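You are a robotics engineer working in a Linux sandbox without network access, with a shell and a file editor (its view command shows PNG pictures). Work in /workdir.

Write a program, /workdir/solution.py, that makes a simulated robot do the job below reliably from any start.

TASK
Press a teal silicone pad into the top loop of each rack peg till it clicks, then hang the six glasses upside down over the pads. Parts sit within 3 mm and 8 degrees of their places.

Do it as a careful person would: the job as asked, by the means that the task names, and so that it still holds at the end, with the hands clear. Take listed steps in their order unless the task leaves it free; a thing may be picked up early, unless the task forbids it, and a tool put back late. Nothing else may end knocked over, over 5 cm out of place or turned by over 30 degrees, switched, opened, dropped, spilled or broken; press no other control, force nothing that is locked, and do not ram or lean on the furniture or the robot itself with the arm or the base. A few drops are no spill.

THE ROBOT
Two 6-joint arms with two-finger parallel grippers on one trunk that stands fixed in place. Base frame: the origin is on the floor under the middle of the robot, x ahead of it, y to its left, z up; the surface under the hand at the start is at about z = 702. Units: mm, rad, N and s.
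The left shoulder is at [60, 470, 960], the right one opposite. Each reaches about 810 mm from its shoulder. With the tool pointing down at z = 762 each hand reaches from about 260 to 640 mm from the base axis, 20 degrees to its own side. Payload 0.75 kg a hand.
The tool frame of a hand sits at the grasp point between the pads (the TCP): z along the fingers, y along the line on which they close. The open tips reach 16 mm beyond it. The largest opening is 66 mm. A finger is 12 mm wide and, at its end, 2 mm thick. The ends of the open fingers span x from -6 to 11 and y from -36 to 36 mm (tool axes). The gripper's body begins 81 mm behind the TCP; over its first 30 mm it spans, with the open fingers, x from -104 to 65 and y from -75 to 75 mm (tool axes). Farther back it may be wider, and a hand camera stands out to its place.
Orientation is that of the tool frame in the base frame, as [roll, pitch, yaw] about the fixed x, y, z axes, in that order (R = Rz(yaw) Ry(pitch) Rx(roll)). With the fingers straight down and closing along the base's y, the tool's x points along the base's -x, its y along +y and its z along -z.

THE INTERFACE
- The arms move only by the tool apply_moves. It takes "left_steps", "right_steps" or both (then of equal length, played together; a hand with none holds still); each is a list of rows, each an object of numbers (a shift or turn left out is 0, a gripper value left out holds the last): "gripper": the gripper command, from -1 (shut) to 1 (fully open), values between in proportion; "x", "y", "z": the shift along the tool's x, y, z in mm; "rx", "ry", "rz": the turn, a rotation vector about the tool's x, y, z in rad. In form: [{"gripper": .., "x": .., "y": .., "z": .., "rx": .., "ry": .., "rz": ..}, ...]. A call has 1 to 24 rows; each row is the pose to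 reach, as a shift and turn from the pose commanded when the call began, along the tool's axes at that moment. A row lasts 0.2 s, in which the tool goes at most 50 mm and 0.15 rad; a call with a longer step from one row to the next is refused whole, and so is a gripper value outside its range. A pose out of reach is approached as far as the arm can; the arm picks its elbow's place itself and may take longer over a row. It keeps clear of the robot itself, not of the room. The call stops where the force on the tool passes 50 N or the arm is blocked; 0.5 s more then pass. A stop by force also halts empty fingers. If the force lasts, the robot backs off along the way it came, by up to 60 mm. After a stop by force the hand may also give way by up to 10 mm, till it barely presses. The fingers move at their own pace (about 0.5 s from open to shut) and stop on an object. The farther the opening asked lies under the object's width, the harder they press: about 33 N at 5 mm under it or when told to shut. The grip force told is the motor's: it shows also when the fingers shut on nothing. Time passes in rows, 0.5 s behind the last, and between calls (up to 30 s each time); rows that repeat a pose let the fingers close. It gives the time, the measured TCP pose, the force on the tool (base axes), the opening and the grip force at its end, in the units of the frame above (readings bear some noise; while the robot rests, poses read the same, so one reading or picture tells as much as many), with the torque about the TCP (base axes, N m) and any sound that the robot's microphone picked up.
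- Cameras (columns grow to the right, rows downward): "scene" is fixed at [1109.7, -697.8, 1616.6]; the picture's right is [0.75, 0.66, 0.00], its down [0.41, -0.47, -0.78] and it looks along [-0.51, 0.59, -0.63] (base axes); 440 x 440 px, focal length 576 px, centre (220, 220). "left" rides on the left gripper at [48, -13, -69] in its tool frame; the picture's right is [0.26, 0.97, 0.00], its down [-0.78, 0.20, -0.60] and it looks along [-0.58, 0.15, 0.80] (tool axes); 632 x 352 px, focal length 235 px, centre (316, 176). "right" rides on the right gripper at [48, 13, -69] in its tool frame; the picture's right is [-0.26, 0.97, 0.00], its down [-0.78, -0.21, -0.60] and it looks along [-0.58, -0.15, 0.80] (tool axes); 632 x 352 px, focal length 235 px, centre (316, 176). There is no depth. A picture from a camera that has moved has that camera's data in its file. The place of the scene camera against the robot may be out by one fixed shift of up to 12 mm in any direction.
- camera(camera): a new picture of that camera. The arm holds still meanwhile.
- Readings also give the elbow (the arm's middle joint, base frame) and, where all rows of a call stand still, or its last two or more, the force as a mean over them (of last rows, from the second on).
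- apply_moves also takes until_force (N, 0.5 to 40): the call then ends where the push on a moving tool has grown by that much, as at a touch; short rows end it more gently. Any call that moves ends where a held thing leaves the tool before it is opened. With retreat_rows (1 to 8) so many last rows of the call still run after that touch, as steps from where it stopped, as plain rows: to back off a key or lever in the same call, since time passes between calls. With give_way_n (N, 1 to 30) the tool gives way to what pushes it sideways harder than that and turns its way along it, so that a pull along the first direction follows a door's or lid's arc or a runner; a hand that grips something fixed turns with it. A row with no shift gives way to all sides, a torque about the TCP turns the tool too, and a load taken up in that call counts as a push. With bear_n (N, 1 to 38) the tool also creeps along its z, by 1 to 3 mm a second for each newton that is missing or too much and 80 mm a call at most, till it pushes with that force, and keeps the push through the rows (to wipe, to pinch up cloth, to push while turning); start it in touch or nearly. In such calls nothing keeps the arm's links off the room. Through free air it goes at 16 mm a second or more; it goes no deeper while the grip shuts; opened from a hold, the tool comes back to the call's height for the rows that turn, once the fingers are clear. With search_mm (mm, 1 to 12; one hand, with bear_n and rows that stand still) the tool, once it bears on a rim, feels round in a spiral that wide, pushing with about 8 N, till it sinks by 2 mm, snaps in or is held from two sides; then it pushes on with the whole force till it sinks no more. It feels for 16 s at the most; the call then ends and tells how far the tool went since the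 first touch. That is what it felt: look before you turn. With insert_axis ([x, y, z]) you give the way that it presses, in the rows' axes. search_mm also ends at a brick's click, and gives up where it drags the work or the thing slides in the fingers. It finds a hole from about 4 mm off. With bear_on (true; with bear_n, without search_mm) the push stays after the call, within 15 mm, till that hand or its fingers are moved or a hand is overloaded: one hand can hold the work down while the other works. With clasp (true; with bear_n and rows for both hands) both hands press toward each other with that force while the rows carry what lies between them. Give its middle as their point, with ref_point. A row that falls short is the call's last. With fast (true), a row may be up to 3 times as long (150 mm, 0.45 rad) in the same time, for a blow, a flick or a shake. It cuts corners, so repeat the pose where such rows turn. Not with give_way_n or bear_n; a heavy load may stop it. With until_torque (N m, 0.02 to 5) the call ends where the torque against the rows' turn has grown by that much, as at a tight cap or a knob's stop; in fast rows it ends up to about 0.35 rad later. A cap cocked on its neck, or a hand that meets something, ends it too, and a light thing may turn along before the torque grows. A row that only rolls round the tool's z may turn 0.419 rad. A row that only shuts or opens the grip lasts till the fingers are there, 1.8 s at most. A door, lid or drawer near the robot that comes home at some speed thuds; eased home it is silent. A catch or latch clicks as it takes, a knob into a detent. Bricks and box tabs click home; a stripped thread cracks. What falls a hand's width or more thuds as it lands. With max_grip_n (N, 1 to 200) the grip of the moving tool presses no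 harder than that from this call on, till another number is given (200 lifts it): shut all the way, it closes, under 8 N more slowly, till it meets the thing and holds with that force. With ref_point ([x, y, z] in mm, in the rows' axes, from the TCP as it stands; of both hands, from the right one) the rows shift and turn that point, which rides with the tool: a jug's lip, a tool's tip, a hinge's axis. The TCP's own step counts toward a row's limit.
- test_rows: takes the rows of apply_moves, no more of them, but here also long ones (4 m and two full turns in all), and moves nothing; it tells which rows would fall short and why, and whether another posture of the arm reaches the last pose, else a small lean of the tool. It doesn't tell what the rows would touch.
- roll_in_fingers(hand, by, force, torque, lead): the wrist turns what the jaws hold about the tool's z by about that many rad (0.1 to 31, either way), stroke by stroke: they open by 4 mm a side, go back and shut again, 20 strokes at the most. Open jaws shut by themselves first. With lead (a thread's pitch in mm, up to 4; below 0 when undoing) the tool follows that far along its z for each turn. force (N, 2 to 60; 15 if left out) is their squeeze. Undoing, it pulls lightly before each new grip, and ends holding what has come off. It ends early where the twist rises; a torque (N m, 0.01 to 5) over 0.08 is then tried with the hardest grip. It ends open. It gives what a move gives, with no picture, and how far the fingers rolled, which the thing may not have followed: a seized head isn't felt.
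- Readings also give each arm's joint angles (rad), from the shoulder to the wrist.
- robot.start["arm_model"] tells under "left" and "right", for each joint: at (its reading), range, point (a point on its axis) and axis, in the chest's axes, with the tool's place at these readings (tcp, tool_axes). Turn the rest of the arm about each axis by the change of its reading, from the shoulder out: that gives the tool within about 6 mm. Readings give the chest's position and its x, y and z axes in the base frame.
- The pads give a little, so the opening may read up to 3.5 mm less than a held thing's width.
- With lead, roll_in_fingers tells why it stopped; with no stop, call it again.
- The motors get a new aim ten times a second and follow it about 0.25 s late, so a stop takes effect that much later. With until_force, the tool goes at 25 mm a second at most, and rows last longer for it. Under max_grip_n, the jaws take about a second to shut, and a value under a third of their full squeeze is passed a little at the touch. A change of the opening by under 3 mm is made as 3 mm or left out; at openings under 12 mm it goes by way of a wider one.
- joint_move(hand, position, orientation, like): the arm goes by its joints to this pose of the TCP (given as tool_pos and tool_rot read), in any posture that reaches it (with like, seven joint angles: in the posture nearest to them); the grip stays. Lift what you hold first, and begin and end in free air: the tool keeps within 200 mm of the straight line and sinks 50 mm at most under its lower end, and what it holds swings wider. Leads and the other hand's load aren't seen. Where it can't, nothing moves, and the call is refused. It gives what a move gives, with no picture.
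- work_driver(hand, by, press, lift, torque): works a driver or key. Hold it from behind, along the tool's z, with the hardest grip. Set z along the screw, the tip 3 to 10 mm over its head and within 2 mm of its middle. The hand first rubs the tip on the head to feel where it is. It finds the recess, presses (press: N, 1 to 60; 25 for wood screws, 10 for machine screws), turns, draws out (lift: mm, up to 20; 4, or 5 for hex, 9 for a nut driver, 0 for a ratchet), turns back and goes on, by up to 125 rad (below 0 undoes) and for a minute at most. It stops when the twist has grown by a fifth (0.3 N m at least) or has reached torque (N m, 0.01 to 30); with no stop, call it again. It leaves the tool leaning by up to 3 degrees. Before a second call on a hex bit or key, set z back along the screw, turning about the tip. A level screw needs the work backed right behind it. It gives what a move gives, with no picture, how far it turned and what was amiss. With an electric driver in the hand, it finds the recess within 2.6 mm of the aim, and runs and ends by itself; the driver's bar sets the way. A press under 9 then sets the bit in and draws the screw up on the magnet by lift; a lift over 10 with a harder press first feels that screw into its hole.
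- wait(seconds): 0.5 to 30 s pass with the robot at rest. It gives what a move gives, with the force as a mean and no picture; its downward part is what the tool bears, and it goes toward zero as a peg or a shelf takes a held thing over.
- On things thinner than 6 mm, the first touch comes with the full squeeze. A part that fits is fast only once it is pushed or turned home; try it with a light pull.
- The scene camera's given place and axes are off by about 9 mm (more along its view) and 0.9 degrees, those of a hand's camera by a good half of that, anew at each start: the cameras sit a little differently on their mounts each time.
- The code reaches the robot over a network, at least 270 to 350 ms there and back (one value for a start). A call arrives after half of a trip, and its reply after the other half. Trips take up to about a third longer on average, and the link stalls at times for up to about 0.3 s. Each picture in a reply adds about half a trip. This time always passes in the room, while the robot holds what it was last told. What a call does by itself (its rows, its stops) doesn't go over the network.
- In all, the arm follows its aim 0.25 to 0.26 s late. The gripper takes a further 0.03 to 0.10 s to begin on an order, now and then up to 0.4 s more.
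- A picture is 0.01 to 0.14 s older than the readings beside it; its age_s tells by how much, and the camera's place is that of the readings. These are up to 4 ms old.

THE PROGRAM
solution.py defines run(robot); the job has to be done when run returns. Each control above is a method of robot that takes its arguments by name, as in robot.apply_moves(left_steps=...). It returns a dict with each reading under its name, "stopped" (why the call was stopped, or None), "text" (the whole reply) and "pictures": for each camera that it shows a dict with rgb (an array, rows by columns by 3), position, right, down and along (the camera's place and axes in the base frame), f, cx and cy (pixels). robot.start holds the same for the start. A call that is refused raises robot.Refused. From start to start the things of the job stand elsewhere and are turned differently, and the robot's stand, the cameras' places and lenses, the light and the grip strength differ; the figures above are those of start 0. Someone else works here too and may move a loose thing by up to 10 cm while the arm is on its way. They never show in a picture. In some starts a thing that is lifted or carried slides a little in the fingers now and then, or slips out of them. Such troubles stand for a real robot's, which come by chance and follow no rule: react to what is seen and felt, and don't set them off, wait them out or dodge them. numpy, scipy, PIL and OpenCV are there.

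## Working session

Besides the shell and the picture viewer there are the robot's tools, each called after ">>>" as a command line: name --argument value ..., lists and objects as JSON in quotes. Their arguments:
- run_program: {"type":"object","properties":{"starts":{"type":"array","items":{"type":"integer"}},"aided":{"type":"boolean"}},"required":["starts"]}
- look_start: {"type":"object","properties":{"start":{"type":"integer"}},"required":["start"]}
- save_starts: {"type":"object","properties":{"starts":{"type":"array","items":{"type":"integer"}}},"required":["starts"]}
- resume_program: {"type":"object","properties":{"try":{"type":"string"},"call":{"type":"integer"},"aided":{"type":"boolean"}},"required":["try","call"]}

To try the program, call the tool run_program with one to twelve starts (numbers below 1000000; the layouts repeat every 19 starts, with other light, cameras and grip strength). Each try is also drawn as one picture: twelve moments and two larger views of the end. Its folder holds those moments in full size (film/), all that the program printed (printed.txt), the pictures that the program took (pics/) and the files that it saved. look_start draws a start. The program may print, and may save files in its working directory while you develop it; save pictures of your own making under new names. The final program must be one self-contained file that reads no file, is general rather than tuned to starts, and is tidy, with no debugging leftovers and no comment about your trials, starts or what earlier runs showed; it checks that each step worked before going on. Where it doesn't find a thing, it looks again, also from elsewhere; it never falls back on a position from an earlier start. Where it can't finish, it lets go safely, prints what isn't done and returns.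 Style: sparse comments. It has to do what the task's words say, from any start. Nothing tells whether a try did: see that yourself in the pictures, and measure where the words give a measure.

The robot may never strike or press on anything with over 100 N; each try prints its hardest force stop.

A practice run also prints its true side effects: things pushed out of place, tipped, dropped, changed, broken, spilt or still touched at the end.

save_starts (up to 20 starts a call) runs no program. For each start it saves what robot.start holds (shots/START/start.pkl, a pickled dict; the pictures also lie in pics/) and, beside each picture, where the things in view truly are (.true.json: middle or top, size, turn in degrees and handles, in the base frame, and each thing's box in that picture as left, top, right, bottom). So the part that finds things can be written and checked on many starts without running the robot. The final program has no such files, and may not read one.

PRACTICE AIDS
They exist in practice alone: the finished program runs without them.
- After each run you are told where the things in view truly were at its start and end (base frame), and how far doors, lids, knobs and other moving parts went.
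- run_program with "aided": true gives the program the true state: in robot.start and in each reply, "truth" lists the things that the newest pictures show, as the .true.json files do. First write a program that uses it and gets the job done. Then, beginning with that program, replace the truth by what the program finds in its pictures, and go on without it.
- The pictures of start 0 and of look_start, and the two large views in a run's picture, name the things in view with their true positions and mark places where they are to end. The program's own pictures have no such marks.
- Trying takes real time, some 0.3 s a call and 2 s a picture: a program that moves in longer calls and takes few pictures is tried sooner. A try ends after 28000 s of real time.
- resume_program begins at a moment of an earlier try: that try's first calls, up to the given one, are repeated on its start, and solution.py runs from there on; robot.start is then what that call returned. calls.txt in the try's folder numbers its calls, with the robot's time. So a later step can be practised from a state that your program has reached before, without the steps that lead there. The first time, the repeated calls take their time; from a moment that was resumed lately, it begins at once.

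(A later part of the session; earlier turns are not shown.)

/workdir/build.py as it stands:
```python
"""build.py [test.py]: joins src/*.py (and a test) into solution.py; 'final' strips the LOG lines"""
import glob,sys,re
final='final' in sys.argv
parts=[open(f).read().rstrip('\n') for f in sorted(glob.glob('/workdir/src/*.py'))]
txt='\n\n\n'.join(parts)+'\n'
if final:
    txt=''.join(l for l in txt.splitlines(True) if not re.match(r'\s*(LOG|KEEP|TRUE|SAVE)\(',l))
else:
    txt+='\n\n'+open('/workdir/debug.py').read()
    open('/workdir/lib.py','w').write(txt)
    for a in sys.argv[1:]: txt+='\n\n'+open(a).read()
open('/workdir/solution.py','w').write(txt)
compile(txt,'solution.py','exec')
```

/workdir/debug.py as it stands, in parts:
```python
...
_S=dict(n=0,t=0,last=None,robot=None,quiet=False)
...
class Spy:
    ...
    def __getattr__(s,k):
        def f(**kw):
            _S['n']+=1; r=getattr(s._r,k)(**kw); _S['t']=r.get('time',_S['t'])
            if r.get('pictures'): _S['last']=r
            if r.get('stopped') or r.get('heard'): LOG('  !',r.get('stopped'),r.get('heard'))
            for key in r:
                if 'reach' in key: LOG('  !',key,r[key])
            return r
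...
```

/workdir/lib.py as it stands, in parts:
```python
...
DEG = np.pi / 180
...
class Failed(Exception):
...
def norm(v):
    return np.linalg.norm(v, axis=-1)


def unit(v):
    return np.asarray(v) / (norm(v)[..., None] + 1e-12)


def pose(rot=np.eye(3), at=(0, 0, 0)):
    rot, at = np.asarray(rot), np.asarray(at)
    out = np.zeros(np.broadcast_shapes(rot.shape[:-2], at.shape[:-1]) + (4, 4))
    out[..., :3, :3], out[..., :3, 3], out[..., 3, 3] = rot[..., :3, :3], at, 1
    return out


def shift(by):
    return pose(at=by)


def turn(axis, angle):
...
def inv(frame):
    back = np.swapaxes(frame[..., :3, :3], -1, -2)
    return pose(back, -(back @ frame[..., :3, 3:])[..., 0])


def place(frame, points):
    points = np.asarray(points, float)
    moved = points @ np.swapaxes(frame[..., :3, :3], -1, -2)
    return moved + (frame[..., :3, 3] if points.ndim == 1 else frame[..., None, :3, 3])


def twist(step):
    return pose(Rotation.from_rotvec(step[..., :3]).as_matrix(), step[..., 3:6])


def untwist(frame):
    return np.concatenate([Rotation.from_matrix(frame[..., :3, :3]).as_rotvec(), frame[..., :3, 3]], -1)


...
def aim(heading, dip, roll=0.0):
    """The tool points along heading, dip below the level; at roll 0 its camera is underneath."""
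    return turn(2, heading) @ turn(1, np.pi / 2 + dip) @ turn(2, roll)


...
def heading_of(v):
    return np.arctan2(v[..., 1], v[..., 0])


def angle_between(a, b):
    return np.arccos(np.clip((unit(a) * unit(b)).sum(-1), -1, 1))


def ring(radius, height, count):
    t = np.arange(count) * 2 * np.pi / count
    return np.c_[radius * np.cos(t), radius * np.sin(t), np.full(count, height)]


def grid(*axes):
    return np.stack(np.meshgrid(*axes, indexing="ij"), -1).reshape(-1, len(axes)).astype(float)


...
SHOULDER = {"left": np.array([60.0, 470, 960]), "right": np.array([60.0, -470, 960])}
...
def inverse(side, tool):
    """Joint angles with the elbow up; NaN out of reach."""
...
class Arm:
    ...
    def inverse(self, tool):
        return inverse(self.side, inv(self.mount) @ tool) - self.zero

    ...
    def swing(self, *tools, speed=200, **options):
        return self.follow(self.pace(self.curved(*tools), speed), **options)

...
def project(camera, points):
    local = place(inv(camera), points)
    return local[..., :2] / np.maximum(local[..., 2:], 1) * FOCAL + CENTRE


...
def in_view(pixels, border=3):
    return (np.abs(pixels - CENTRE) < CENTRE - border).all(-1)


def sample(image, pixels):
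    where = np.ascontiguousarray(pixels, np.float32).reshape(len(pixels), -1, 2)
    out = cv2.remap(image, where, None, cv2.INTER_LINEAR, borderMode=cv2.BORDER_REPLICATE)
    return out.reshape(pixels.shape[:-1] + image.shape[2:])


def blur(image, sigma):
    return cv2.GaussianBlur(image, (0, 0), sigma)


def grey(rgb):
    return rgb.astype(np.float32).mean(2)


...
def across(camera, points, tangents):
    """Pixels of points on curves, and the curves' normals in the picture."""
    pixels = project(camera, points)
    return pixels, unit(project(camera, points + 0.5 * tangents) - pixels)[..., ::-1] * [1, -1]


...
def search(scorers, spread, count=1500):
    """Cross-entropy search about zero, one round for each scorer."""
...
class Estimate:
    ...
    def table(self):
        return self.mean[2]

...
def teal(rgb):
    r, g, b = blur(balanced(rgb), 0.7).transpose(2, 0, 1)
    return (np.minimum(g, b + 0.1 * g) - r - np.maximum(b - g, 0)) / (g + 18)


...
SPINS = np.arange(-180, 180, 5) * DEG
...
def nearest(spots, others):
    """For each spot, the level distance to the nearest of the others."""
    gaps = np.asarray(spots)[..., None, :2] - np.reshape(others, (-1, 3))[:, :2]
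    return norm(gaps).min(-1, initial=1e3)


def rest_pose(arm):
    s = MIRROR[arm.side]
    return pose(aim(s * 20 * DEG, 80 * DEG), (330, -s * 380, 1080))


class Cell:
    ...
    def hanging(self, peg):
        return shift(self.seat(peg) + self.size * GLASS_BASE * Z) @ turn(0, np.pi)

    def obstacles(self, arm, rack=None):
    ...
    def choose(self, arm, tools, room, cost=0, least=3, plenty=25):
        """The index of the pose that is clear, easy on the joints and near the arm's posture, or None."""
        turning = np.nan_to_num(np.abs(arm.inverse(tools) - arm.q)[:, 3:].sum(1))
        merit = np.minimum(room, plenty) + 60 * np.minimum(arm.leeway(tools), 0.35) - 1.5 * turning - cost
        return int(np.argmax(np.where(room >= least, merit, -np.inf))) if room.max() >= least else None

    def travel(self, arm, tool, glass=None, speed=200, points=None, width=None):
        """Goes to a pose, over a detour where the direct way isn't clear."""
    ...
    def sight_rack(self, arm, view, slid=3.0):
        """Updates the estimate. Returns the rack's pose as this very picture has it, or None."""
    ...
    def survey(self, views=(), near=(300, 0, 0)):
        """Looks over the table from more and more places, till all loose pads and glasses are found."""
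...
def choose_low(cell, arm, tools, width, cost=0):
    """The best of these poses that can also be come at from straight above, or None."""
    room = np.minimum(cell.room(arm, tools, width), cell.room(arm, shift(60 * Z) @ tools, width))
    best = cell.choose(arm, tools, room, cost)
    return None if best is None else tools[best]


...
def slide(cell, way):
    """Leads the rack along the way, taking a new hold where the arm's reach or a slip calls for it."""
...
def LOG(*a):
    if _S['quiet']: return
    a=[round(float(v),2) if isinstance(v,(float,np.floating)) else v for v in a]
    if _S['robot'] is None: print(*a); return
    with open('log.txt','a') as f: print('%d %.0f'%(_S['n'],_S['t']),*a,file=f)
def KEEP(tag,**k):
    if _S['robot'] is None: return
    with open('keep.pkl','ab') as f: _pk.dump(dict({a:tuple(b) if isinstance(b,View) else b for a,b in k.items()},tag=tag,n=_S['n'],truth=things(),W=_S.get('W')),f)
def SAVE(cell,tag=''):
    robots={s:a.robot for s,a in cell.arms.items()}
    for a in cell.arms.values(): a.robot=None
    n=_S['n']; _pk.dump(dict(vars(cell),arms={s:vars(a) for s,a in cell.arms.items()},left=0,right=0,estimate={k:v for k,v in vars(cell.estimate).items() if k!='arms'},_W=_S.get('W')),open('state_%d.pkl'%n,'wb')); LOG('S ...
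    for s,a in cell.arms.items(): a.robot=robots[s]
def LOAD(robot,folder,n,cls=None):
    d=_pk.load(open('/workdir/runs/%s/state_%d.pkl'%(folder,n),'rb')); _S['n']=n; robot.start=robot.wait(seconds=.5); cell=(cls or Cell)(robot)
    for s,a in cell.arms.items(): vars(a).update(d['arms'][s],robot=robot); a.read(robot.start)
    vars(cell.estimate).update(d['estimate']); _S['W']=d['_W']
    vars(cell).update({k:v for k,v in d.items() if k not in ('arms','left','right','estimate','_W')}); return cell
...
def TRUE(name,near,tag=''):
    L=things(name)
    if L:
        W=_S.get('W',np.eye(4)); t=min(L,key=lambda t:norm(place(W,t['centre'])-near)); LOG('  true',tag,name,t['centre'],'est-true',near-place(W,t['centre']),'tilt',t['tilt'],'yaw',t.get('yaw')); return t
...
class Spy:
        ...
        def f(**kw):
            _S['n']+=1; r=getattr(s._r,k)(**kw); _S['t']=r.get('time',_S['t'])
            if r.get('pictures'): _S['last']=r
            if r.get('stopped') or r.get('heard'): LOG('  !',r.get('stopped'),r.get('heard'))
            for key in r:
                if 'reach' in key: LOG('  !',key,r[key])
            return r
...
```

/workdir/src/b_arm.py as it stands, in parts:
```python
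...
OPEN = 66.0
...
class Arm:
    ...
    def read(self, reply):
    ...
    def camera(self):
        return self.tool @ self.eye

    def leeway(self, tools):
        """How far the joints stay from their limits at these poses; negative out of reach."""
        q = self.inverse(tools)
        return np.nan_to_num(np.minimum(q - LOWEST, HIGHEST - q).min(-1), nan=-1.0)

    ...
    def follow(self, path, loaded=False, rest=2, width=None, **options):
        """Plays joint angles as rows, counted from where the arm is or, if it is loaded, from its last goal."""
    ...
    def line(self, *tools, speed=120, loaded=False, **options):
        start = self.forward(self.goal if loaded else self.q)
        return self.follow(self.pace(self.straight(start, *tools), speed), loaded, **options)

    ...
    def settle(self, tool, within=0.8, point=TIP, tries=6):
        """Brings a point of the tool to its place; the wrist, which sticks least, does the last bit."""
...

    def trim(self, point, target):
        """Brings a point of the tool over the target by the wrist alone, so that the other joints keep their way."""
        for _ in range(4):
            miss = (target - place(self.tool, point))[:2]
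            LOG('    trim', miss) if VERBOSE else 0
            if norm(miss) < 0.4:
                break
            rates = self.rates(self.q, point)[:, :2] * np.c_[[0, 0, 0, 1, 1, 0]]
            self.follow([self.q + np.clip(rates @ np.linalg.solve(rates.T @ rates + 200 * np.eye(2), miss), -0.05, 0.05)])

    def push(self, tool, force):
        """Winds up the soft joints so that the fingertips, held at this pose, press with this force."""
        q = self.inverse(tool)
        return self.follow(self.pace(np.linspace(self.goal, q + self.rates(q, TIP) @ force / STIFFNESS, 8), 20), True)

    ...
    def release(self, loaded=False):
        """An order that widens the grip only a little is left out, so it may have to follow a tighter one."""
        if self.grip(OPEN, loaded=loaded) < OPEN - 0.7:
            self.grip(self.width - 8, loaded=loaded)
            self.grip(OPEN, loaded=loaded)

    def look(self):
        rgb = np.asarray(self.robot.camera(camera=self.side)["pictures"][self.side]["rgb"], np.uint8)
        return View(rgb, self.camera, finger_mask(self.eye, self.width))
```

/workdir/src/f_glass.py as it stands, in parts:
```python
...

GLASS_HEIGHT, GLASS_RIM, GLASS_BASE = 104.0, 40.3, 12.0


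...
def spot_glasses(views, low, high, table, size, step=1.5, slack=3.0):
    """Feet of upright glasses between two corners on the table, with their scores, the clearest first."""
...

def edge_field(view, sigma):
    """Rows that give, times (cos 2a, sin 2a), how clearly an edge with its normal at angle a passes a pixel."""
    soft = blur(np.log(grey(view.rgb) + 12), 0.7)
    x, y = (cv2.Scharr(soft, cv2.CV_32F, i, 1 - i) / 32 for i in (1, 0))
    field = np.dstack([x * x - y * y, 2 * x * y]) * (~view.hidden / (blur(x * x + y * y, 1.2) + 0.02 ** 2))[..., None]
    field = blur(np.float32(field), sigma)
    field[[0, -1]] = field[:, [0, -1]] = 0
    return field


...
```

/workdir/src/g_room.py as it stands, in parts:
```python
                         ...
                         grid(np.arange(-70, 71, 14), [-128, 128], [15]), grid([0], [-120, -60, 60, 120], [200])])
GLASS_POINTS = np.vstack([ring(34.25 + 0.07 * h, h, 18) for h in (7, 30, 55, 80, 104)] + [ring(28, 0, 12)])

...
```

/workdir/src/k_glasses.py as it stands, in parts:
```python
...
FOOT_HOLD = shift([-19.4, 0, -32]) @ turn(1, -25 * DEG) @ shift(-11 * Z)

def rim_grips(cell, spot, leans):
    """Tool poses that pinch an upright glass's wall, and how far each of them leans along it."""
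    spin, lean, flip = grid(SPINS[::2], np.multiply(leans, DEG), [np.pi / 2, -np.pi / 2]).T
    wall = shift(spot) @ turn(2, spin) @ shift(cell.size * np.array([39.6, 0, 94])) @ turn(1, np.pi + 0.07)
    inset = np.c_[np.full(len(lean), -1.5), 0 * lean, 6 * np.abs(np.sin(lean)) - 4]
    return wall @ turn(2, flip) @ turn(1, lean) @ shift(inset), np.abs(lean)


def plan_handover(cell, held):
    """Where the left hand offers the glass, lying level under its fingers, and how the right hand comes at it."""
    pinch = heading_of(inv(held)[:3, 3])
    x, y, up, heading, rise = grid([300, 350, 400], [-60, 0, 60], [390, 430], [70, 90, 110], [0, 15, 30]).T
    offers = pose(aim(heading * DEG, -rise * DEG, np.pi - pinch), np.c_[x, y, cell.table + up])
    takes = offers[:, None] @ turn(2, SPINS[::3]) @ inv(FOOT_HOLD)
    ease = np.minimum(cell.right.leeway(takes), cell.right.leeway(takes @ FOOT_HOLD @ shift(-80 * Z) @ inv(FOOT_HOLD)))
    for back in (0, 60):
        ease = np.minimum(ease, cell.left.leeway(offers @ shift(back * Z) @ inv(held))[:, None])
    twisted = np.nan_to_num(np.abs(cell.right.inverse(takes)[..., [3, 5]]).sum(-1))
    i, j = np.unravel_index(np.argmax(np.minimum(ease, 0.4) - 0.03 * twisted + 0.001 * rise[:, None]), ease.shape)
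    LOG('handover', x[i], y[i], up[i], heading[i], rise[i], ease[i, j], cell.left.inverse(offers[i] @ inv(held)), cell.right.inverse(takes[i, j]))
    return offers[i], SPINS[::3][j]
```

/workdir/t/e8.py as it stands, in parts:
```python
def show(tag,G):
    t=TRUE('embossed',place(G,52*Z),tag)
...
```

```bash
cd /workdir && python - <<'E'
s=open('src/f_glass.py').read()
s=s[:s.index("def edge_field(")]+'''def edge_field(rgb):
    """Rows that give, times (cos 2a, sin 2a), how clearly an edge with its normal at angle a passes a pixel."""
    soft = blur(np.log(grey(rgb) + 12), 0.7)
    x, y = (cv2.Scharr(soft, cv2.CV_32F, i, 1 - i) / 32 for i in (1, 0))
    return np.dstack([x * x - y * y, 2 * x * y]) / (blur(x * x + y * y, 1.2) + 0.02 ** 2)[..., None]


def glass_lines(eye):
    """Rows of point, tangent and weight: the star under the foot, the foot's edge and the outline as seen from eye."""
    def wall(angles, heights):
        return np.c_[np.cos(angles) * wall_radius(heights), np.sin(angles) * wall_radius(heights), heights]

    rows = [np.c_[ring(r, 3.5, 2 * r), ring(1, 0, 2 * r), [0.5] * (2 * r)] for r in (5, 8, 11, 14, 18)]
    rows.append(np.c_[ring(34.75, 5.25, 120), np.cross(Z, ring(1, 0, 120)), np.ones(120)])
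    half = np.arccos(np.clip(wall_radius(eye[2]) / norm(eye[:2]), -1, 1))
    if half > 0.4:
        angles = heading_of(eye) + np.linspace(-half, half, 30)
        rim = wall(angles, np.full(30, GLASS_HEIGHT))
        rows.append(np.c_[rim, unit(np.cross(Z, rim)), np.ones(30)])
        for side in (wall(angle, np.linspace(12, 100, 20)) for angle in angles[[0, -1]]):
            rows.append(np.c_[side, unit(np.gradient(side, axis=0)), np.full(20, 0.7)])
    return np.vstack(rows)


def fit_foot(view, guess, spread, size):
    """Fits a glass that is seen from its foot's side. Returns its pose and how well its lines show."""
    lines, spread = glass_lines(place(inv(guess), view.camera[:3, 3]) / size), np.asarray(spread, float)
    edges = edge_field(view.rgb)

    def score(steps, field):
        pixels, normals = across(inv(guess @ twist(steps)) @ view.camera, size * lines[:, :3], lines[:, 3:6])
        seen, (x, y) = sample(field, pixels), np.moveaxis(normals, -1, 0)
        fit = (seen[..., 0] * (x * x - y * y) + seen[..., 1] * 2 * x * y) * in_view(pixels)
        return fit @ lines[:, 6] - 0.5 * norm(steps / spread) ** 2

    scorers = [lambda d, s=s: score(d, blur(edges, s)) for s in (3, 2.5, 2, 1.5, 1.2, 1, 1, 1)]
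    step = search(scorers, spread, 400)
    shown = in_view(project(inv(guess @ twist(step)) @ view.camera, size * lines[:, :3]))
    return guess @ twist(step), scorers[-1](step[None])[0] / (shown @ lines[:, 6] + 20)


def pad_under(view, glass, size):
    """The way from a glass's axis to the pad that shows through its foot, or None."""
    colour = blur(np.float32(np.clip((teal(view.rgb) - 0.18) * 10, -1, 1)), 1)
    offsets = grid(np.arange(-14, 14, 0.35), np.arange(-14, 14, 0.35), [0])
    rings = size * np.vstack([ring(r, 10.2, 40) for r in range(14, 20)])
    inner, outer = np.split(project(inv(glass) @ view.camera, offsets[:, None] + rings), 2, 1)
    shown = in_view(inner) & in_view(outer)
    score = ((sample(colour, inner) - sample(colour, outer)) * shown).sum(1) / (2 * shown.sum(1) + 10)
    LOG('   under', score.max()) if score.max() < 0.5 else 0
    return glass[:3, :3] @ offsets[score > 0.95 * score.max()].mean(0) if score.max() > 0.3 else None
'''
s=s.replace('''GLASS_HEIGHT, GLASS_RIM, GLASS_BASE = 104.0, 40.3, 12.0
''','''GLASS_HEIGHT, GLASS_RIM, GLASS_BASE = 104.0, 40.3, 11.0


def wall_radius(height):
    return 34.2 + 0.067 * height
''')
open('src/f_glass.py','w').write(s)

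s=open('src/g_room.py').read().replace("ring(34.25 + 0.07 * h, h, 18)","ring(wall_radius(h), h, 24)"); open('src/g_room.py','w').write(s)

s=open('src/b_arm.py').read()
s=s[:s.index("    def trim(")]+'''    def trim(self, point, frame):
        """Brings a point of the tool onto a frame's z axis by the wrist alone: the other joints keep their way."""
        for _ in range(4):
            miss = -place(inv(frame) @ self.tool, point)[:2]
            if norm(miss) < 0.55:
                break
            rates = self.rates(self.q, point) @ frame[:3, :2] * np.c_[[0, 0, 0, 1, 1, 0]]
            step = rates @ np.linalg.solve(rates.T @ rates + 200 * np.eye(2), miss)
            self.follow([self.q + np.clip(step, -0.05, 0.05)])

'''+s[s.index("    def push("):]
open('src/b_arm.py','w').write(s)

s=open('src/k_glasses.py').read()
s=s.replace('''def rim_grips(cell, spot, leans):''','''def rim_grips(cell, spot):''').replace('''np.multiply(leans, DEG)''','''np.array([0, 18, -18, 30, -30, 40, -40, 50, -50]) * DEG''')
s=s.replace('''def plan_handover(''','''def take_glass(cell, index):
    """Lifts a glass in the left hand. Returns its pose in the tool's frame, or None after a new look at the table."""
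    arm, spot = cell.left, cell.glasses.pop(index)
    for _ in range(3):
        tools, lean = rim_grips(cell, spot)
        grip = choose_low(cell, arm, tools, 30, 50 * lean)
        if grip is None:
            raise Failed("a glass stands where the hand can't get at it")
        cell.travel(arm, shift(60 * Z) @ grip, width=OPEN)
        view = arm.look()
        found = spot_glasses([view], spot - 90, spot + 90, cell.table, cell.size, 0.75, 0)
        LOG('glass', spot, [(f[0] - spot, round(float(f[1]), 2)) for f in found[:2]], 'lean', angle_between(grip[:3, 2], -Z) / DEG)
        KEEP('over', view=view, guess=shift(spot))
        found = [other for other, score, _ in found if score > 0.27 and nearest(other, cell.glasses) > 50]
        if not found:
            break
        moved, spot = found[0] - spot, found[0]
        if norm(moved) > 12:
            continue
        grip = shift(moved) @ grip
        TRUE('embossed', spot + 52 * Z)
        arm.line(shift(35 * Z) @ grip, width=30)
        arm.line(shift(1.5 * Z) @ grip, speed=50)
        arm.settle(grip, (2.5, 1.2, 2))
        held = inv(arm.tool) @ shift(spot)
        held[1, 3] = place(inv(grip), spot)[1]
        arm.grip(0)
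        arm.line(shift(60 * Z) @ grip, speed=70)
        LOG('  pinch', arm.width)
        if arm.width > 1.2:
            return held
        break
    cell.survey(near=spot)
    return None


def plan_handover(''')
s+='''

def grip_foot(cell, glass, backs):
    """Comes at a glass's foot along its axis, looking from each of these distances, and grips it."""
    arm, middle = cell.right, place(FOOT_HOLD, GLASS_BASE * Z)
    for back in backs:
        arm.line(glass @ shift(-back * Z) @ inv(FOOT_HOLD), speed=60)
        view = arm.look()
        seen, quality = fit_foot(view, glass, np.array([0.04, 0.04, 0.001, 5, 5, 3]) * back / 75, cell.size)
        LOG('  foot', back, untwist(inv(glass) @ seen) * [57, 57, 57, 1, 1, 1], quality)
        KEEP('offer', view=view, guess=glass, size=cell.size)
        if quality < 0.33:
            return False
        glass = seen
    for back in (16, 0):
        arm.line(glass @ shift(-back * Z) @ inv(FOOT_HOLD), speed=30)
        arm.trim(middle, glass)
    arm.settle(glass @ inv(FOOT_HOLD), (1.8, 1.2, 1.8), middle)
    LOG('  at', untwist(inv(arm.tool @ FOOT_HOLD) @ glass) * [57, 57, 57, 1, 1, 1])
    if 55 < arm.grip(0) < OPEN - 0.8:
        return True
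    LOG('  width', arm.width)
    arm.release()
    arm.line(glass @ shift(-75 * Z) @ inv(FOOT_HOLD), speed=40)
    return False


def hand_over(cell, held):
    """Passes the glass from the left hand to the right one. Tells whether the right hand has it."""
    left, right = cell.left, cell.right
    offer, spin = plan_handover(cell, held)
    cell.travel(left, offer @ inv(held), held, speed=150)
    LOG('  offered', left.width)
    if left.width < 1.2:
        return False
    glass, cell.at_work = left.tool @ held @ turn(2, spin), None
    points = np.vstack([cell.obstacles(right), place(glass, GLASS_POINTS)])
    cell.travel(right, glass @ shift(-100 * Z) @ inv(FOOT_HOLD), points=points, width=OPEN)
    if not grip_foot(cell, glass, (100, 70, 35)):
        raise Failed("the right hand doesn't get hold of a glass")
    left.grip(24)
    left.line(shift(60 * glass[:3, 2]) @ left.tool, speed=70)
    cell.at_work = left.side
    return right.width > 55


def held_glass(cell, view, guess):
    """The glass's pose in the right tool's frame, or None if it isn't between the fingers."""
    arm = cell.right
    seen, quality = fit_foot(view, arm.tool @ guess, (0.015, 0.04, 0.001, 2, 0.3, 1), cell.size)
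    LOG('  held', untwist(inv(arm.tool @ FOOT_HOLD) @ seen) * [57, 57, 57, 1, 1, 1], quality, arm.width)
    KEEP('ingrip', view=view, guess=arm.tool @ guess, size=cell.size, spread=(0.015, 0.04, 0.001, 2, 0.3, 1))
    return inv(arm.tool) @ seen if arm.width > 50 else None


def hang_glass(cell, peg):
    """Hangs the glass in the right hand over a pad and centres it. Tells whether it hangs there."""
    arm, held = cell.right, FOOT_HOLD
    places = cell.hanging(peg) @ turn(2, SPINS)
    tools = cell.rack @ places @ inv(held)
    room = np.min([cell.room(arm, shift(up * Z) @ tools) for up in (0, 40, 120)], 0)
    best = cell.choose(arm, tools, room, -2 * np.minimum(room, 10), least=0)
    if best is None:
        raise Failed("a peg is out of reach")
    LOG('hang', peg, SPINS[best] / DEG, room[best], arm.leeway(tools[best]))
    cell.travel(arm, shift(120 * Z) @ tools[best], held, speed=150)
    view = arm.look()
    rack, held = cell.sight_rack(arm, view), held_glass(cell, view, held)
    goal = (cell.rack if rack is None else rack) @ places[best]
    for _ in range(8):
        if held is None:
            return False
        arm.line(shift(12 * Z) @ goal @ inv(held), speed=60)
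        arm.line(shift(4 * Z) @ goal @ inv(held), speed=15)
        arm.trim(place(held, GLASS_BASE * Z), goal)
        z0 = (arm.tool @ held)[2, 3]; f0 = arm.force
        arm.line(shift(-6 * Z) @ arm.tool, speed=8)
        LOG('  down', (arm.tool @ held)[:3, 3] - goal[:3, 3], (arm.tool @ held)[2, 3] - z0, arm.force - f0)
        view = arm.look()
        held = held_glass(cell, view, held)
        glass = arm.tool @ held
        off = pad_under(view, glass, cell.size)
        LOG('  off', off)
        if off is None:
            raise Failed("no pad shows under a glass")
        if norm(off) < 2.5:
            arm.release()
            arm.line(shift(35 * Z) @ arm.tool, speed=40)
            view = arm.look()
            KEEP('hung', view=view, guess=pose(goal, glass[:3, 3]), size=cell.size, spread=(0.02, 0.02, 0.001, 2, 2, 2))
            seen, quality = fit_foot(view, pose(goal, glass[:3, 3]), (0.02, 0.02, 0.001, 2, 2, 2), cell.size)
            off = pad_under(view, seen, cell.size)
            LOG('  hung', seen[:3, 3] - glass[:3, 3], seen[:2, 2] / DEG, quality, 'off', off)
            glass = seen
            if off is not None and norm(off) < 1.4:
                arm.line(shift(45 * Z) @ arm.tool)
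                cell.hung.add(peg)
                return True
            if off is None or not grip_foot(cell, glass, ()):
                raise Failed("a glass doesn't hang right")
            held = FOOT_HOLD
        goal = pose(goal, glass[:3, 3] + off)
    raise Failed("a glass doesn't come to hang in the middle of its pad")


def hang_glasses(cell):
    for _ in range(18):
        SAVE(cell)
        pegs = [peg for peg in (1, 4, 0, 2, 3, 5) if peg not in cell.hung]
        if not pegs:
            return
        if not cell.glasses:
            cell.survey()
        if not cell.glasses:
            raise Failed("a glass wasn't found")
        held = take_glass(cell, int(np.argmin(nearest(cell.glasses, SHOULDER["left"]))))
        if held is not None and not (hand_over(cell, held) and hang_glass(cell, pegs[0])):
            raise Failed("a glass was lost")
'''
open('src/k_glasses.py','w').write(s)
E
cat > t/e9.py <<'E'
def run(robot):
    robot=Spy(robot); c=LOAD(robot,'036_start0',293)
    hang_glasses(c); SAVE(c); slide(c,c.way[::-1]); c.travel(c.right,rest_pose(c.right))
E
python build.py t/e9.py; cat > L <<'E'
#!/bin/bash
# L [run-prefix] : log without sightings
d=$(ls -d /workdir/runs/${1}* | tail -1); echo $d; grep -v ' sight \|SAVED' $d/log.txt | sed 's/  */ /g; s/\[ /[/g; s/array//g' | cut -c1-170; tail -3 $d/printed.txt
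E
```

```text
(no output)
```

>>> resume_program --try "036_start0" --call 293 --aided true

```text
start 0: the program crashed; ended at 1024 s after 212 calls; force stops 0; side effects: drip tray was pushed out of place; glass is still touched; picture: runs/042_start0/film.png
truly, at the start (base frame, mm): embossed glass middle [382.0, 405.0, 754.0], turned -75.0 degrees; embossed glass middle [507.0, 433.0, 754.0], turned -70.0 degrees; embossed glass middle [414.0, 233.0, 754.0], turned -18.0 degrees; embossed glass middle [552.0, 224.0, 754.0], turned 31.0 degrees; embossed glass middle [694.0, 382.0, 754.0], turned 76.0 degrees; embossed glass middle [756.0, 221.0, 754.0], turned -162.0 degrees; silicone pad middle [433.0, -37.0, 709.0], turned 77.0 degrees; silicone pad middle [472.0, -287.0, 709.0], turned -97.0 degrees; silicone pad middle [320.0, -17.0, 709.0], turned -104.0 degrees; silicone pad middle [406.0, -137.0, 709.0], turned 27.0 degrees; silicone pad middle [473.0, -222.0, 709.0], turned 86.0 degrees; silicone pad middle [531.0, -302.0, 709.0], turned -85.0 degrees; glass rack middle [574.0, 17.0, 816.0], turned -85.0 degrees; drip tray middle [574.0, 17.0, 709.0], turned -85.0 degrees; folded paper middle [580.0, -283.0, 707.0], its own corners [[577.0, -220.0, 714.0], [576.0, -346.0, 702.0], [583.0, -346.0, 702.0], [583.0, -220.0, 714.0]], 100% lying open
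truly, at the end (base frame, mm): embossed glass middle [441.0, -267.0, 836.0], turned -145.0 degrees; embossed glass middle [485.0, -177.0, 840.0], turned -173.0 degrees; embossed glass middle [326.0, -206.0, 836.0], turned -54.0 degrees; embossed glass middle [552.0, 224.0, 754.0], turned 31.0 degrees; embossed glass middle [694.0, 382.0, 754.0], turned 76.0 degrees; embossed glass middle [756.0, 221.0, 754.0], turned -162.0 degrees; silicone pad middle [283.0, -289.0, 871.0], turned -145.0 degrees; silicone pad middle [396.0, -349.0, 871.0], turned -25.0 degrees; glass rack middle [388.0, -229.0, 816.0], turned -118.0 degrees; drip tray middle [386.0, -229.0, 709.0], turned -118.0 degrees; folded paper middle [580.0, -283.0, 707.0], its own corners [[577.0, -220.0, 714.0], [576.0, -346.0, 702.0], [583.0, -346.0, 702.0], [583.0, -220.0, 714.0]], 100% lying open; folded paper middle [675.0, -202.0, 707.0], its own corners [[598.0, -230.0, 702.0], [705.0, -219.0, 702.0], [689.0, -170.0, 702.0], [596.0, -224.0, 702.0]], 100% lying open; folded paper middle [643.0, -311.0, 709.0], its own corners [[582.0, -304.0, 707.0], [671.0, -334.0, 707.0], [676.0, -298.0, 704.0], [583.0, -298.0, 707.0]], 100% lying open; folded paper middle [629.0, -329.0, 705.0], its own corners [[642.0, -268.0, 702.0], [611.0, -388.0, 709.0], [618.0, -390.0, 709.0], [647.0, -270.0, 702.0]], 100% lying open; folded paper middle [645.0, -365.0, 712.0], its own corners [[581.0, -373.0, 713.0], [710.0, -364.0, 714.0], [710.0, -357.0, 714.0], [580.0, -368.0, 712.0]], 100% lying open; folded paper middle [665.0, -344.0, 705.0], its own corners [[675.0, -274.0, 702.0], [641.0, -379.0, 702.0], [675.0, -385.0, 702.0], [680.0, -275.0, 702.0]], 100% lying open
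truly, parts that move: left table drawer slides from 0 (shut) to 440 (open) mm: 33.8 at the start, 33.8 to 33.8 on the way, 33.8 at the end
Traceback (most recent call last):
  File "solution.py", line 1505, in run
    hang_glasses(c); SAVE(c); slide(c,c.way[::-1]); c.travel(c.right,rest_pose(c.right))
    ~~~~~~~~~~~~^^^
  File "solution.py", line 1438, in hang_glasses
    if held is not None and not (hand_over(cell, held) and hang_glass(cell, pegs[0])):
                                                           ~~~~~~~~~~^^^^^^^^^^^^^^^
  File "solution.py", line 1424, in hang_glass
    raise Failed("a glass doesn't come to hang in the middle of its pad")
<run_path>.Failed: a glass doesn't come to hang in the middle of its pad
```

```bash
cd /workdir && ./L
```

```text
/workdir/runs/042_start0
297 609 glass [379.5 406. 700.98] [(([0. , 0. , 0.16]), 0.47)] lean 4.01
297 609 true embossed [382.0, 405.0, 754.0] est-true [1.51 0.11 -0.84] tilt 0 yaw -75.0
301 618 pinch 2.6
301 618 handover 300.0 60.0 430.0 110.0 30.0 0.44 [0.89 -0.33 1.68 0.36 0.87 -2.05] [0.9 0.74 1.08 1.94 1.59 -0.68]
301 618 detour 0.07
303 627 offered 2.6
307 635 foot 100 [-2.91 2.01 0.01 -5.61 -3.06 -0.58] 0.57
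309 638 foot 70 [0.53 0.43 0.01 -0.18 0.29 -0.39] 0.61
311 640 foot 35 [-0.41 -0.3 0. 0.59 0.03 -0.32] 0.6
317 651 at [-0.05 0.19 -0.05 -0.02 -0.54 -0.44]
320 658 hang 1 -180.0 19.18 0.68
322 664 detour 0.14
325 675 held [0.62 -0.78 0. 1.47 0.4 -0.61] 0.59 63.2
329 685 down [0.43 0.18 1.44] 0.17 [-1.7 -0.7 9. ]
330 685 held [0.78 -0.19 -0.01 0.93 0.43 -0.85] 0.57 63.2
330 685 off [-2.11 0.13 0.01]
333 692 hung [-0.04 -0.27 0.15] [-0.55 -0.04] 0.53 off [-1.01 -0. 0.01]
337 701 glass [412.5 235. 700.98] [(([0.75, 0. , 0.16]), 0.5)] lean 4.01
337 701 true embossed [414.0, 233.0, 754.0] est-true [1.54 0.78 -0.84] tilt 0 yaw -18.0
341 710 pinch 2.6
341 710 handover 300.0 60.0 430.0 110.0 30.0 0.43 [0.89 -0.33 1.69 0.36 0.86 -2.05] [0.9 0.74 1.08 1.94 1.59 -0.67]
343 718 offered 2.6
347 726 foot 100 [-1.85 0.55 -0.02 -1. -1.32 0.01] 0.59
349 729 foot 70 [0.95 -0.03 -0. 0.1 0.4 0.34] 0.58
351 732 foot 35 [-0.7 -0.61 0. 0.72 -0.36 -1.17] 0.59
354 738 at [0.16 0.06 -0.14 -0.3 0.25 0.27]
357 744 hang 4 0.0 18.76 0.68
359 751 detour 0.03
362 760 held [0.46 -0.41 0. 0.44 0.11 0.43] 0.66 62.7
367 771 down [1.41 0.9 2.49] -1.15 [-0.9 -0.1 7.4]
368 771 held [0.34 -0.67 0. 0.91 0.14 0.48] 0.6 62.7
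368 771 off [-3.16 -1.87 -0.04]
373 781 down [0.43 0.07 1.93] -3.36 [6.1 7.6 0. ]
374 781 held [0.21 -0.31 0. 0.42 0.1 0.4 ] 0.63 62.7
374 781 under 0.41
374 781 off [0.66 -0.35 0.01]
377 786 hung [-0.61 0.22 -1.75] [0.34 0.04] 0.57 off [0.43 -0.31 0. ]
378 789 detour 0.03
382 799 glass [504. 434.5 700.98] [(([0.75, 0.75, 0.16]), 0.52)] lean 4.01
382 799 true embossed [507.0, 433.0, 754.0] est-true [2.05 0.11 -0.84] tilt 0 yaw -70.0
387 809 pinch 3.6
387 809 handover 300.0 60.0 430.0 110.0 30.0 0.43 [0.89 -0.33 1.69 0.37 0.86 -2.04] [0.9 0.74 1.08 1.95 1.6 -0.67]
389 818 offered 3.2
393 826 foot 100 [-2.39 1.73 0.01 -4.05 -2.16 -0.11] 0.57
395 829 foot 70 [0.13 -0.64 -0. 0.79 -0.62 -0.48] 0.59
397 832 foot 35 [-0.08 -0.3 0.01 0.27 0.22 -0.95] 0.55
404 844 at [-0.09 0.16 -0.13 0.33 0.24 -0.31]
407 850 hang 0 -160.0 6.18 0.49
409 857 detour 0.07
412 866 held [0.21 -0.53 0. 1.74 0.18 -0.01] 0.56 63.8
417 878 down [1.04 0.63 0.29] 0.03 [0.3 0.4 7.6]
418 878 held [0.78 -0.39 -0.01 1.47 0.35 -0.15] 0.48 63.8
418 878 off [-1.74 -0.16 -0.01]
421 884 hung [0.29 -0.18 0.17] [-0.09 -0.13] 0.53 off [-0.76 -1.71 0.01]
428 896 at [0.12 0.34 0.36 1.28 -0.55 0.63]
433 906 down [1.23 0.48 3.07] -1.47 [-4. -2.7 4.4]
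434 906 held [0.91 0.5 -0. 0.95 0.41 0.7 ] 0.52 63.6
434 906 off [-2.72 0.96 -0. ]
438 914 down [-1.38 -0.86 1.79] -2.47 [-14.8 -7.6 4.8]
439 914 held [0.67 0.28 -0.01 1.07 0.33 0.71] 0.54 63.6
439 914 under 0.48
439 914 off [0.32 1.23 -0. ]
442 919 hung [0.47 -0.72 -3.98] [-0.08 0.08] 0.51 off [2.46 -0.96 -0. ]
450 933 at [0.1 -0.57 -0.33 -0.13 0.39 1.05]
457 945 down [0.1 0.08 3.58] -0.77 [-13.6 -8. 5.1]
458 945 held [0.84 -0.61 -0.01 0.38 0.34 1.37] 0.51 63.1
458 945 off [-1.45 1.63 -0.03]
461 950 hung [0.9 -2.23 -2.27] [-0.59 0. ] 0.54 off [-0.89 1.82 0.01]
469 964 at [0.06 0.49 0.09 0.57 0.14 0.48]
477 978 down [0.89 -0.07 4.41] -2.05 [-9.9 -4.5 5.6]
478 978 held [0.75 0.28 -0. 0.42 0.37 0.7 ] 0.57 63.4
478 978 under 0.48
478 978 off [-2.06 1.98 -0.01]
484 989 down [1.51 0.92 3.03] -1.93 [-3.2 -1.6 6.1]
485 989 held [0.73 0.2 -0.01 0.4 0.36 0.71] 0.56 63.4
485 989 under 0.42
485 989 off [-2.5 0.48 -0.06]
488 996 down [0.1 1.42 4.95] -3.06 [7.9 4.8 3.5]
489 996 held [0.22 0.04 -0. 0.31 0.16 0.53] 0.58 63.4
489 996 under 0.39
489 996 off [-1.51 0.43 -0.02]
492 1001 hung [2.58 1.13 -3.22] [-0.82 -0.93] 0.28 off [-3.08 -1.37 0.07]
497 1011 at [-0.05 -0.21 0.12 0.15 0.52 -0.7 ]
504 1023 down [1.34 0.98 3.47] -1.73 [-3. -2.7 5.9]
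505 1023 held [-0.38 -0.62 -0.01 0.95 0.41 -0.12] 0.36 60.5
505 1023 under 0.39
505 1023 off [-1.46 2.36 -0.04]
  File "solution.py", line 1424, in hang_glass
    raise Failed("a glass doesn't come to hang in the middle of its pad")
<run_path>.Failed: a glass doesn't come to hang in the middle of its pad
```

```bash
cd /workdir && grep -h "stopped in row" runs/041_start0/log.txt | head -1; python - <<'E'
s=open('debug.py').read()
s=s.replace('''            if r.get('pictures'): _S['last']=r
''','''            if r.get('pictures'): _S['last']=r
            if k=='apply_moves' and _S.get('trace'):
                with open('trace.pkl','ab') as f: _pk.dump((_S['n'],kw,{a:b for a,b in r.items() if a not in('pictures','truth','text')}),f)
''')
open('debug.py','w').write(s)
E
cat > t/e10.py <<'E'
def run(robot):
    robot=Spy(robot); _S['trace']=True; c=Cell(robot); R=c.right
    R.friction=lambda q:(np.zeros(6),np.zeros(6))
    for at,hd,dip in (((500,-200,890),150,65),((330,-210,880),-30,65),((420,-150,730),30,90)):
        T=pose(aim(hd*DEG,dip*DEG,np.pi),at); LOG(R.inverse(T)); R.swing(shift(100*Z)@T); R.line(T); q0=R.q.copy(); g0=R.goal.copy()
        for j in range(5):
            A=[.012,.03,.02,.012,.012][j]; out=[]
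            for d in np.r_[1,np.linspace(1,-1,11),np.linspace(-1,1,11)[1:]]*A:
                R.follow([g0+d*np.eye(6)[j]],True); out.append(1000*(R.q-g0)[j])
            R.follow([g0],True)
            LOG(j,A*200,np.round(out[1:],1))
        R.line(shift(150*Z)@T)
E
python build.py t/e10.py
```

```text
369 758   ! stopped in row 6 (right hand): the force on the tool changed by as much as was asked; the commanded pose now lies on the row's line, as far along as the tool got None
```

>>> run_program --starts '[0,5]' --aided true

```text
start 0: the program crashed; ended at 168 s after 117 calls; force stops 0; side effects: none; picture: runs/043_start0/film.png
truly, at the start (base frame, mm): embossed glass middle [382.0, 405.0, 754.0], turned -75.0 degrees; embossed glass middle [507.0, 433.0, 754.0], turned -70.0 degrees; embossed glass middle [414.0, 233.0, 754.0], turned -18.0 degrees; embossed glass middle [552.0, 224.0, 754.0], turned 31.0 degrees; embossed glass middle [694.0, 382.0, 754.0], turned 76.0 degrees; embossed glass middle [756.0, 221.0, 754.0], turned -162.0 degrees; silicone pad middle [433.0, -37.0, 709.0], turned 77.0 degrees; silicone pad middle [472.0, -287.0, 709.0], turned -97.0 degrees; silicone pad middle [320.0, -17.0, 709.0], turned -104.0 degrees; silicone pad middle [406.0, -137.0, 709.0], turned 27.0 degrees; silicone pad middle [473.0, -222.0, 709.0], turned 86.0 degrees; silicone pad middle [531.0, -302.0, 709.0], turned -85.0 degrees; glass rack middle [574.0, 17.0, 816.0], turned -85.0 degrees; drip tray middle [574.0, 17.0, 709.0], turned -85.0 degrees; folded paper middle [580.0, -283.0, 707.0], its own corners [[577.0, -220.0, 714.0], [576.0, -346.0, 702.0], [583.0, -346.0, 702.0], [583.0, -220.0, 714.0]], 100% lying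 open
truly, at the end (base frame, mm): embossed glass middle [382.0, 405.0, 754.0], turned -75.0 degrees; embossed glass middle [507.0, 433.0, 754.0], turned -70.0 degrees; embossed glass middle [414.0, 233.0, 754.0], turned -18.0 degrees; embossed glass middle [552.0, 224.0, 754.0], turned 31.0 degrees; embossed glass middle [694.0, 382.0, 754.0], turned 76.0 degrees; embossed glass middle [756.0, 221.0, 754.0], turned -162.0 degrees; silicone pad middle [433.0, -37.0, 709.0], turned 77.0 degrees; silicone pad middle [472.0, -287.0, 709.0], turned -97.0 degrees; silicone pad middle [406.0, -137.0, 709.0], turned 27.0 degrees; silicone pad middle [473.0, -222.0, 709.0], turned 86.0 degrees; silicone pad middle [531.0, -302.0, 709.0], turned -85.0 degrees; folded paper middle [580.0, -283.0, 707.0], its own corners [[577.0, -220.0, 714.0], [576.0, -346.0, 702.0], [583.0, -346.0, 702.0], [583.0, -220.0, 714.0]], 100% lying open; folded paper middle [675.0, -202.0, 707.0], its own corners [[598.0, -230.0, 702.0], [705.0, -219.0, 702.0], [689.0, -170.0, 702.0], [596.0, -224.0, 702.0]], 100% lying open; folded paper middle [643.0, -311.0, 709.0], its own corners [[582.0, -304.0, 707.0], [671.0, -334.0, 707.0], [676.0, -298.0, 704.0], [583.0, -298.0, 707.0]], 100% lying open; folded paper middle [629.0, -329.0, 705.0], its own corners [[642.0, -268.0, 702.0], [611.0, -388.0, 709.0], [618.0, -390.0, 709.0], [647.0, -270.0, 702.0]], 100% lying open; glass rack middle [574.0, 17.0, 816.0], turned -85.0 degrees
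Traceback (most recent call last):
  File "solution.py", line 1516, in run
    R.line(shift(150*Z)@T)
    ~~~~~~^^^^^^^^^^^^^^^^
  File "solution.py", line 237, in line
    return self.follow(self.pace(self.straight(start, *tools), speed), loaded, **options)
                       ~~~~~~~~~^^^^^^^^^^^^^^^^^^^^^^^^^^^^^^^^^^^^^
  File "solution.py", line 218, in pace
    raise Failed(f"the {self.side} arm can't reach")
<run_path>.Failed: the right arm can't reach

start 5: the program crashed; ended at 170 s after 117 calls; force stops 0; side effects: none; picture: runs/043_start5/film.png
truly, at the start (base frame, mm): embossed glass middle [338.0, 382.0, 760.0], turned -51.0 degrees; embossed glass middle [445.0, 406.0, 760.0], turned -40.0 degrees; embossed glass middle [374.0, 209.0, 760.0], turned -25.0 degrees; embossed glass middle [564.0, 245.0, 760.0], turned 26.0 degrees; embossed glass middle [613.0, 392.0, 760.0], turned 177.0 degrees; embossed glass middle [683.0, 274.0, 760.0], turned -176.0 degrees; silicone pad middle [438.0, -33.0, 716.0], turned 43.0 degrees; silicone pad middle [620.0, -156.0, 716.0], turned 8.0 degrees; silicone pad middle [318.0, -181.0, 716.0], turned -61.0 degrees; silicone pad middle [529.0, -166.0, 716.0], turned 99.0 degrees; silicone pad middle [589.0, -231.0, 716.0], turned 113.0 degrees; silicone pad middle [531.0, -259.0, 716.0], turned 123.0 degrees; glass rack middle [573.0, 38.0, 823.0], turned -74.0 degrees; drip tray middle [573.0, 38.0, 716.0], turned -74.0 degrees
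truly, at the end (base frame, mm): embossed glass middle [338.0, 382.0, 760.0], turned -51.0 degrees; embossed glass middle [445.0, 406.0, 760.0], turned -40.0 degrees; embossed glass middle [374.0, 209.0, 760.0], turned -25.0 degrees; embossed glass middle [564.0, 245.0, 760.0], turned 26.0 degrees; embossed glass middle [613.0, 392.0, 760.0], turned 177.0 degrees; embossed glass middle [683.0, 274.0, 760.0], turned -176.0 degrees; silicone pad middle [438.0, -33.0, 716.0], turned 43.0 degrees; silicone pad middle [620.0, -156.0, 716.0], turned 8.0 degrees; silicone pad middle [318.0, -181.0, 716.0], turned -61.0 degrees; silicone pad middle [529.0, -166.0, 716.0], turned 99.0 degrees; silicone pad middle [589.0, -231.0, 716.0], turned 113.0 degrees; silicone pad middle [531.0, -259.0, 716.0], turned 123.0 degrees; folded paper middle [636.0, -255.0, 714.0], its own corners [[621.0, -194.0, 721.0], [644.0, -318.0, 709.0], [651.0, -317.0, 709.0], [627.0, -193.0, 721.0]], 100% lying open; glass rack middle [573.0, 38.0, 823.0], turned -74.0 degrees; folded paper middle [710.0, -174.0, 714.0], its own corners [[670.0, -245.0, 713.0], [744.0, -168.0, 708.0], [699.0, -140.0, 708.0], [665.0, -242.0, 713.0]], 100% lying open; folded paper middle [693.0, -291.0, 712.0], its own corners [[694.0, -229.0, 709.0], [686.0, -353.0, 716.0], [694.0, -353.0, 716.0], [699.0, -229.0, 709.0]], 100% lying open
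Traceback (most recent call last):
  File "solution.py", line 1516, in run
    R.line(shift(150*Z)@T)
    ~~~~~~^^^^^^^^^^^^^^^^
  File "solution.py", line 237, in line
    return self.follow(self.pace(self.straight(start, *tools), speed), loaded, **options)
                       ~~~~~~~~~^^^^^^^^^^^^^^^^^^^^^^^^^^^^^^^^^^^^^
  File "solution.py", line 218, in pace
    raise Failed(f"the {self.side} arm can't reach")
<run_path>.Failed: the right arm can't reach
```

```bash
cd /workdir && ./L 043_start0; ./L 043_start5
```

```text
/workdir/runs/043_start0
0 0 [0.42 0.85 0.87 0.35 1.69 0.94]
25 38 0 2.4 [5. 5. 5. 4.9 5.1 3.9 -0.9 -1.8 -3.5 -7.7 -9.1 -9.1 -8.9 -8.8 -8.4 -7.5 -5.7 -4.5 -1.1 -0.3 5.7]
48 70 1 6.0 [36.9 35.8 36. 34.6 36.8 36.8 23.6 21.5 15. 13.9 2.5 1.1 2.3 1.6 4.3 6.5 9.8 18.3 21.5 31.9 34.1]
71 102 2 4.0 [-7.6 -10.2 -10.5 -25. -25.9 -25. -28.9 -34.1 -31.9 -39.5 -45.5 -47.9 -35.1 -31.8 -31.1 -28.4 -30.1 -20.1 -14.2 -10.1 -11.7]
94 135 3 2.4 [9. 9. 9. 9.3 8.6 1.4 0.8 0.9 -5.3 -5.9 -5.9 -5.9 -6.5 -5.4 -4.9 -4.9 1.8 1.5 1.5 8.2 8.2]
117 167 4 2.4 [22.4 22.4 22.4 14.9 14.9 7.6 7.6 14.1 7.2 10.2 -1.7 -2.9 -2.7 -2.7 9.2 8.7 9.4 3.3 7.1 7.1 15.3]
  File "solution.py", line 218, in pace
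    raise Failed(f"the {self.side} arm can't reach")
<run_path>.Failed: the right arm can't reach
/workdir/runs/043_start5
0 0 [0.42 0.85 0.87 0.35 1.69 0.94]
25 38 0 2.4 [3.3 3.2 3.7 3.5 3.5 3.4 0.7 -1.7 -2. -5.4 -7.3 -7.3 -7.4 -7.4 -7.7 -7.6 -4.4 -4.1 -0.9 1. 4.9]
48 71 1 6.0 [25.1 25.7 24.5 24.8 24.9 19.8 20.5 10.8 5. -7. -6.4 -7.4 -6.5 -8.3 -7.8 -2.7 4. 10. 19.8 20.5 30.3]
71 104 2 4.0 [19.6 19.6 12.4 10.9 5.3 4.5 1.2 -1.6 -6.8 -6.9 -16.1 -17.8 -13.7 -6.4 -8.8 -7.4 9.1 8.7 15. 21. 22.5]
94 137 3 2.4 [9.4 9. 9. 8.9 4.9 4.1 4.1 3.7 -8.8 -8.8 -8.8 -8.8 -8.8 -5.2 -4.4 -4.4 2.7 2.9 7.7 8.5 8.8]
117 170 4 2.4 [4.6 4.6 5.6 2.4 2.1 3.3 3.3 -2.5 -2.5 -0.4 -10.7 -10.7 -4. -4. -7.9 -7.9 3.2 3.5 1.3 1.3 8.9]
  File "solution.py", line 218, in pace
    raise Failed(f"the {self.side} arm can't reach")
<run_path>.Failed: the right arm can't reach
```

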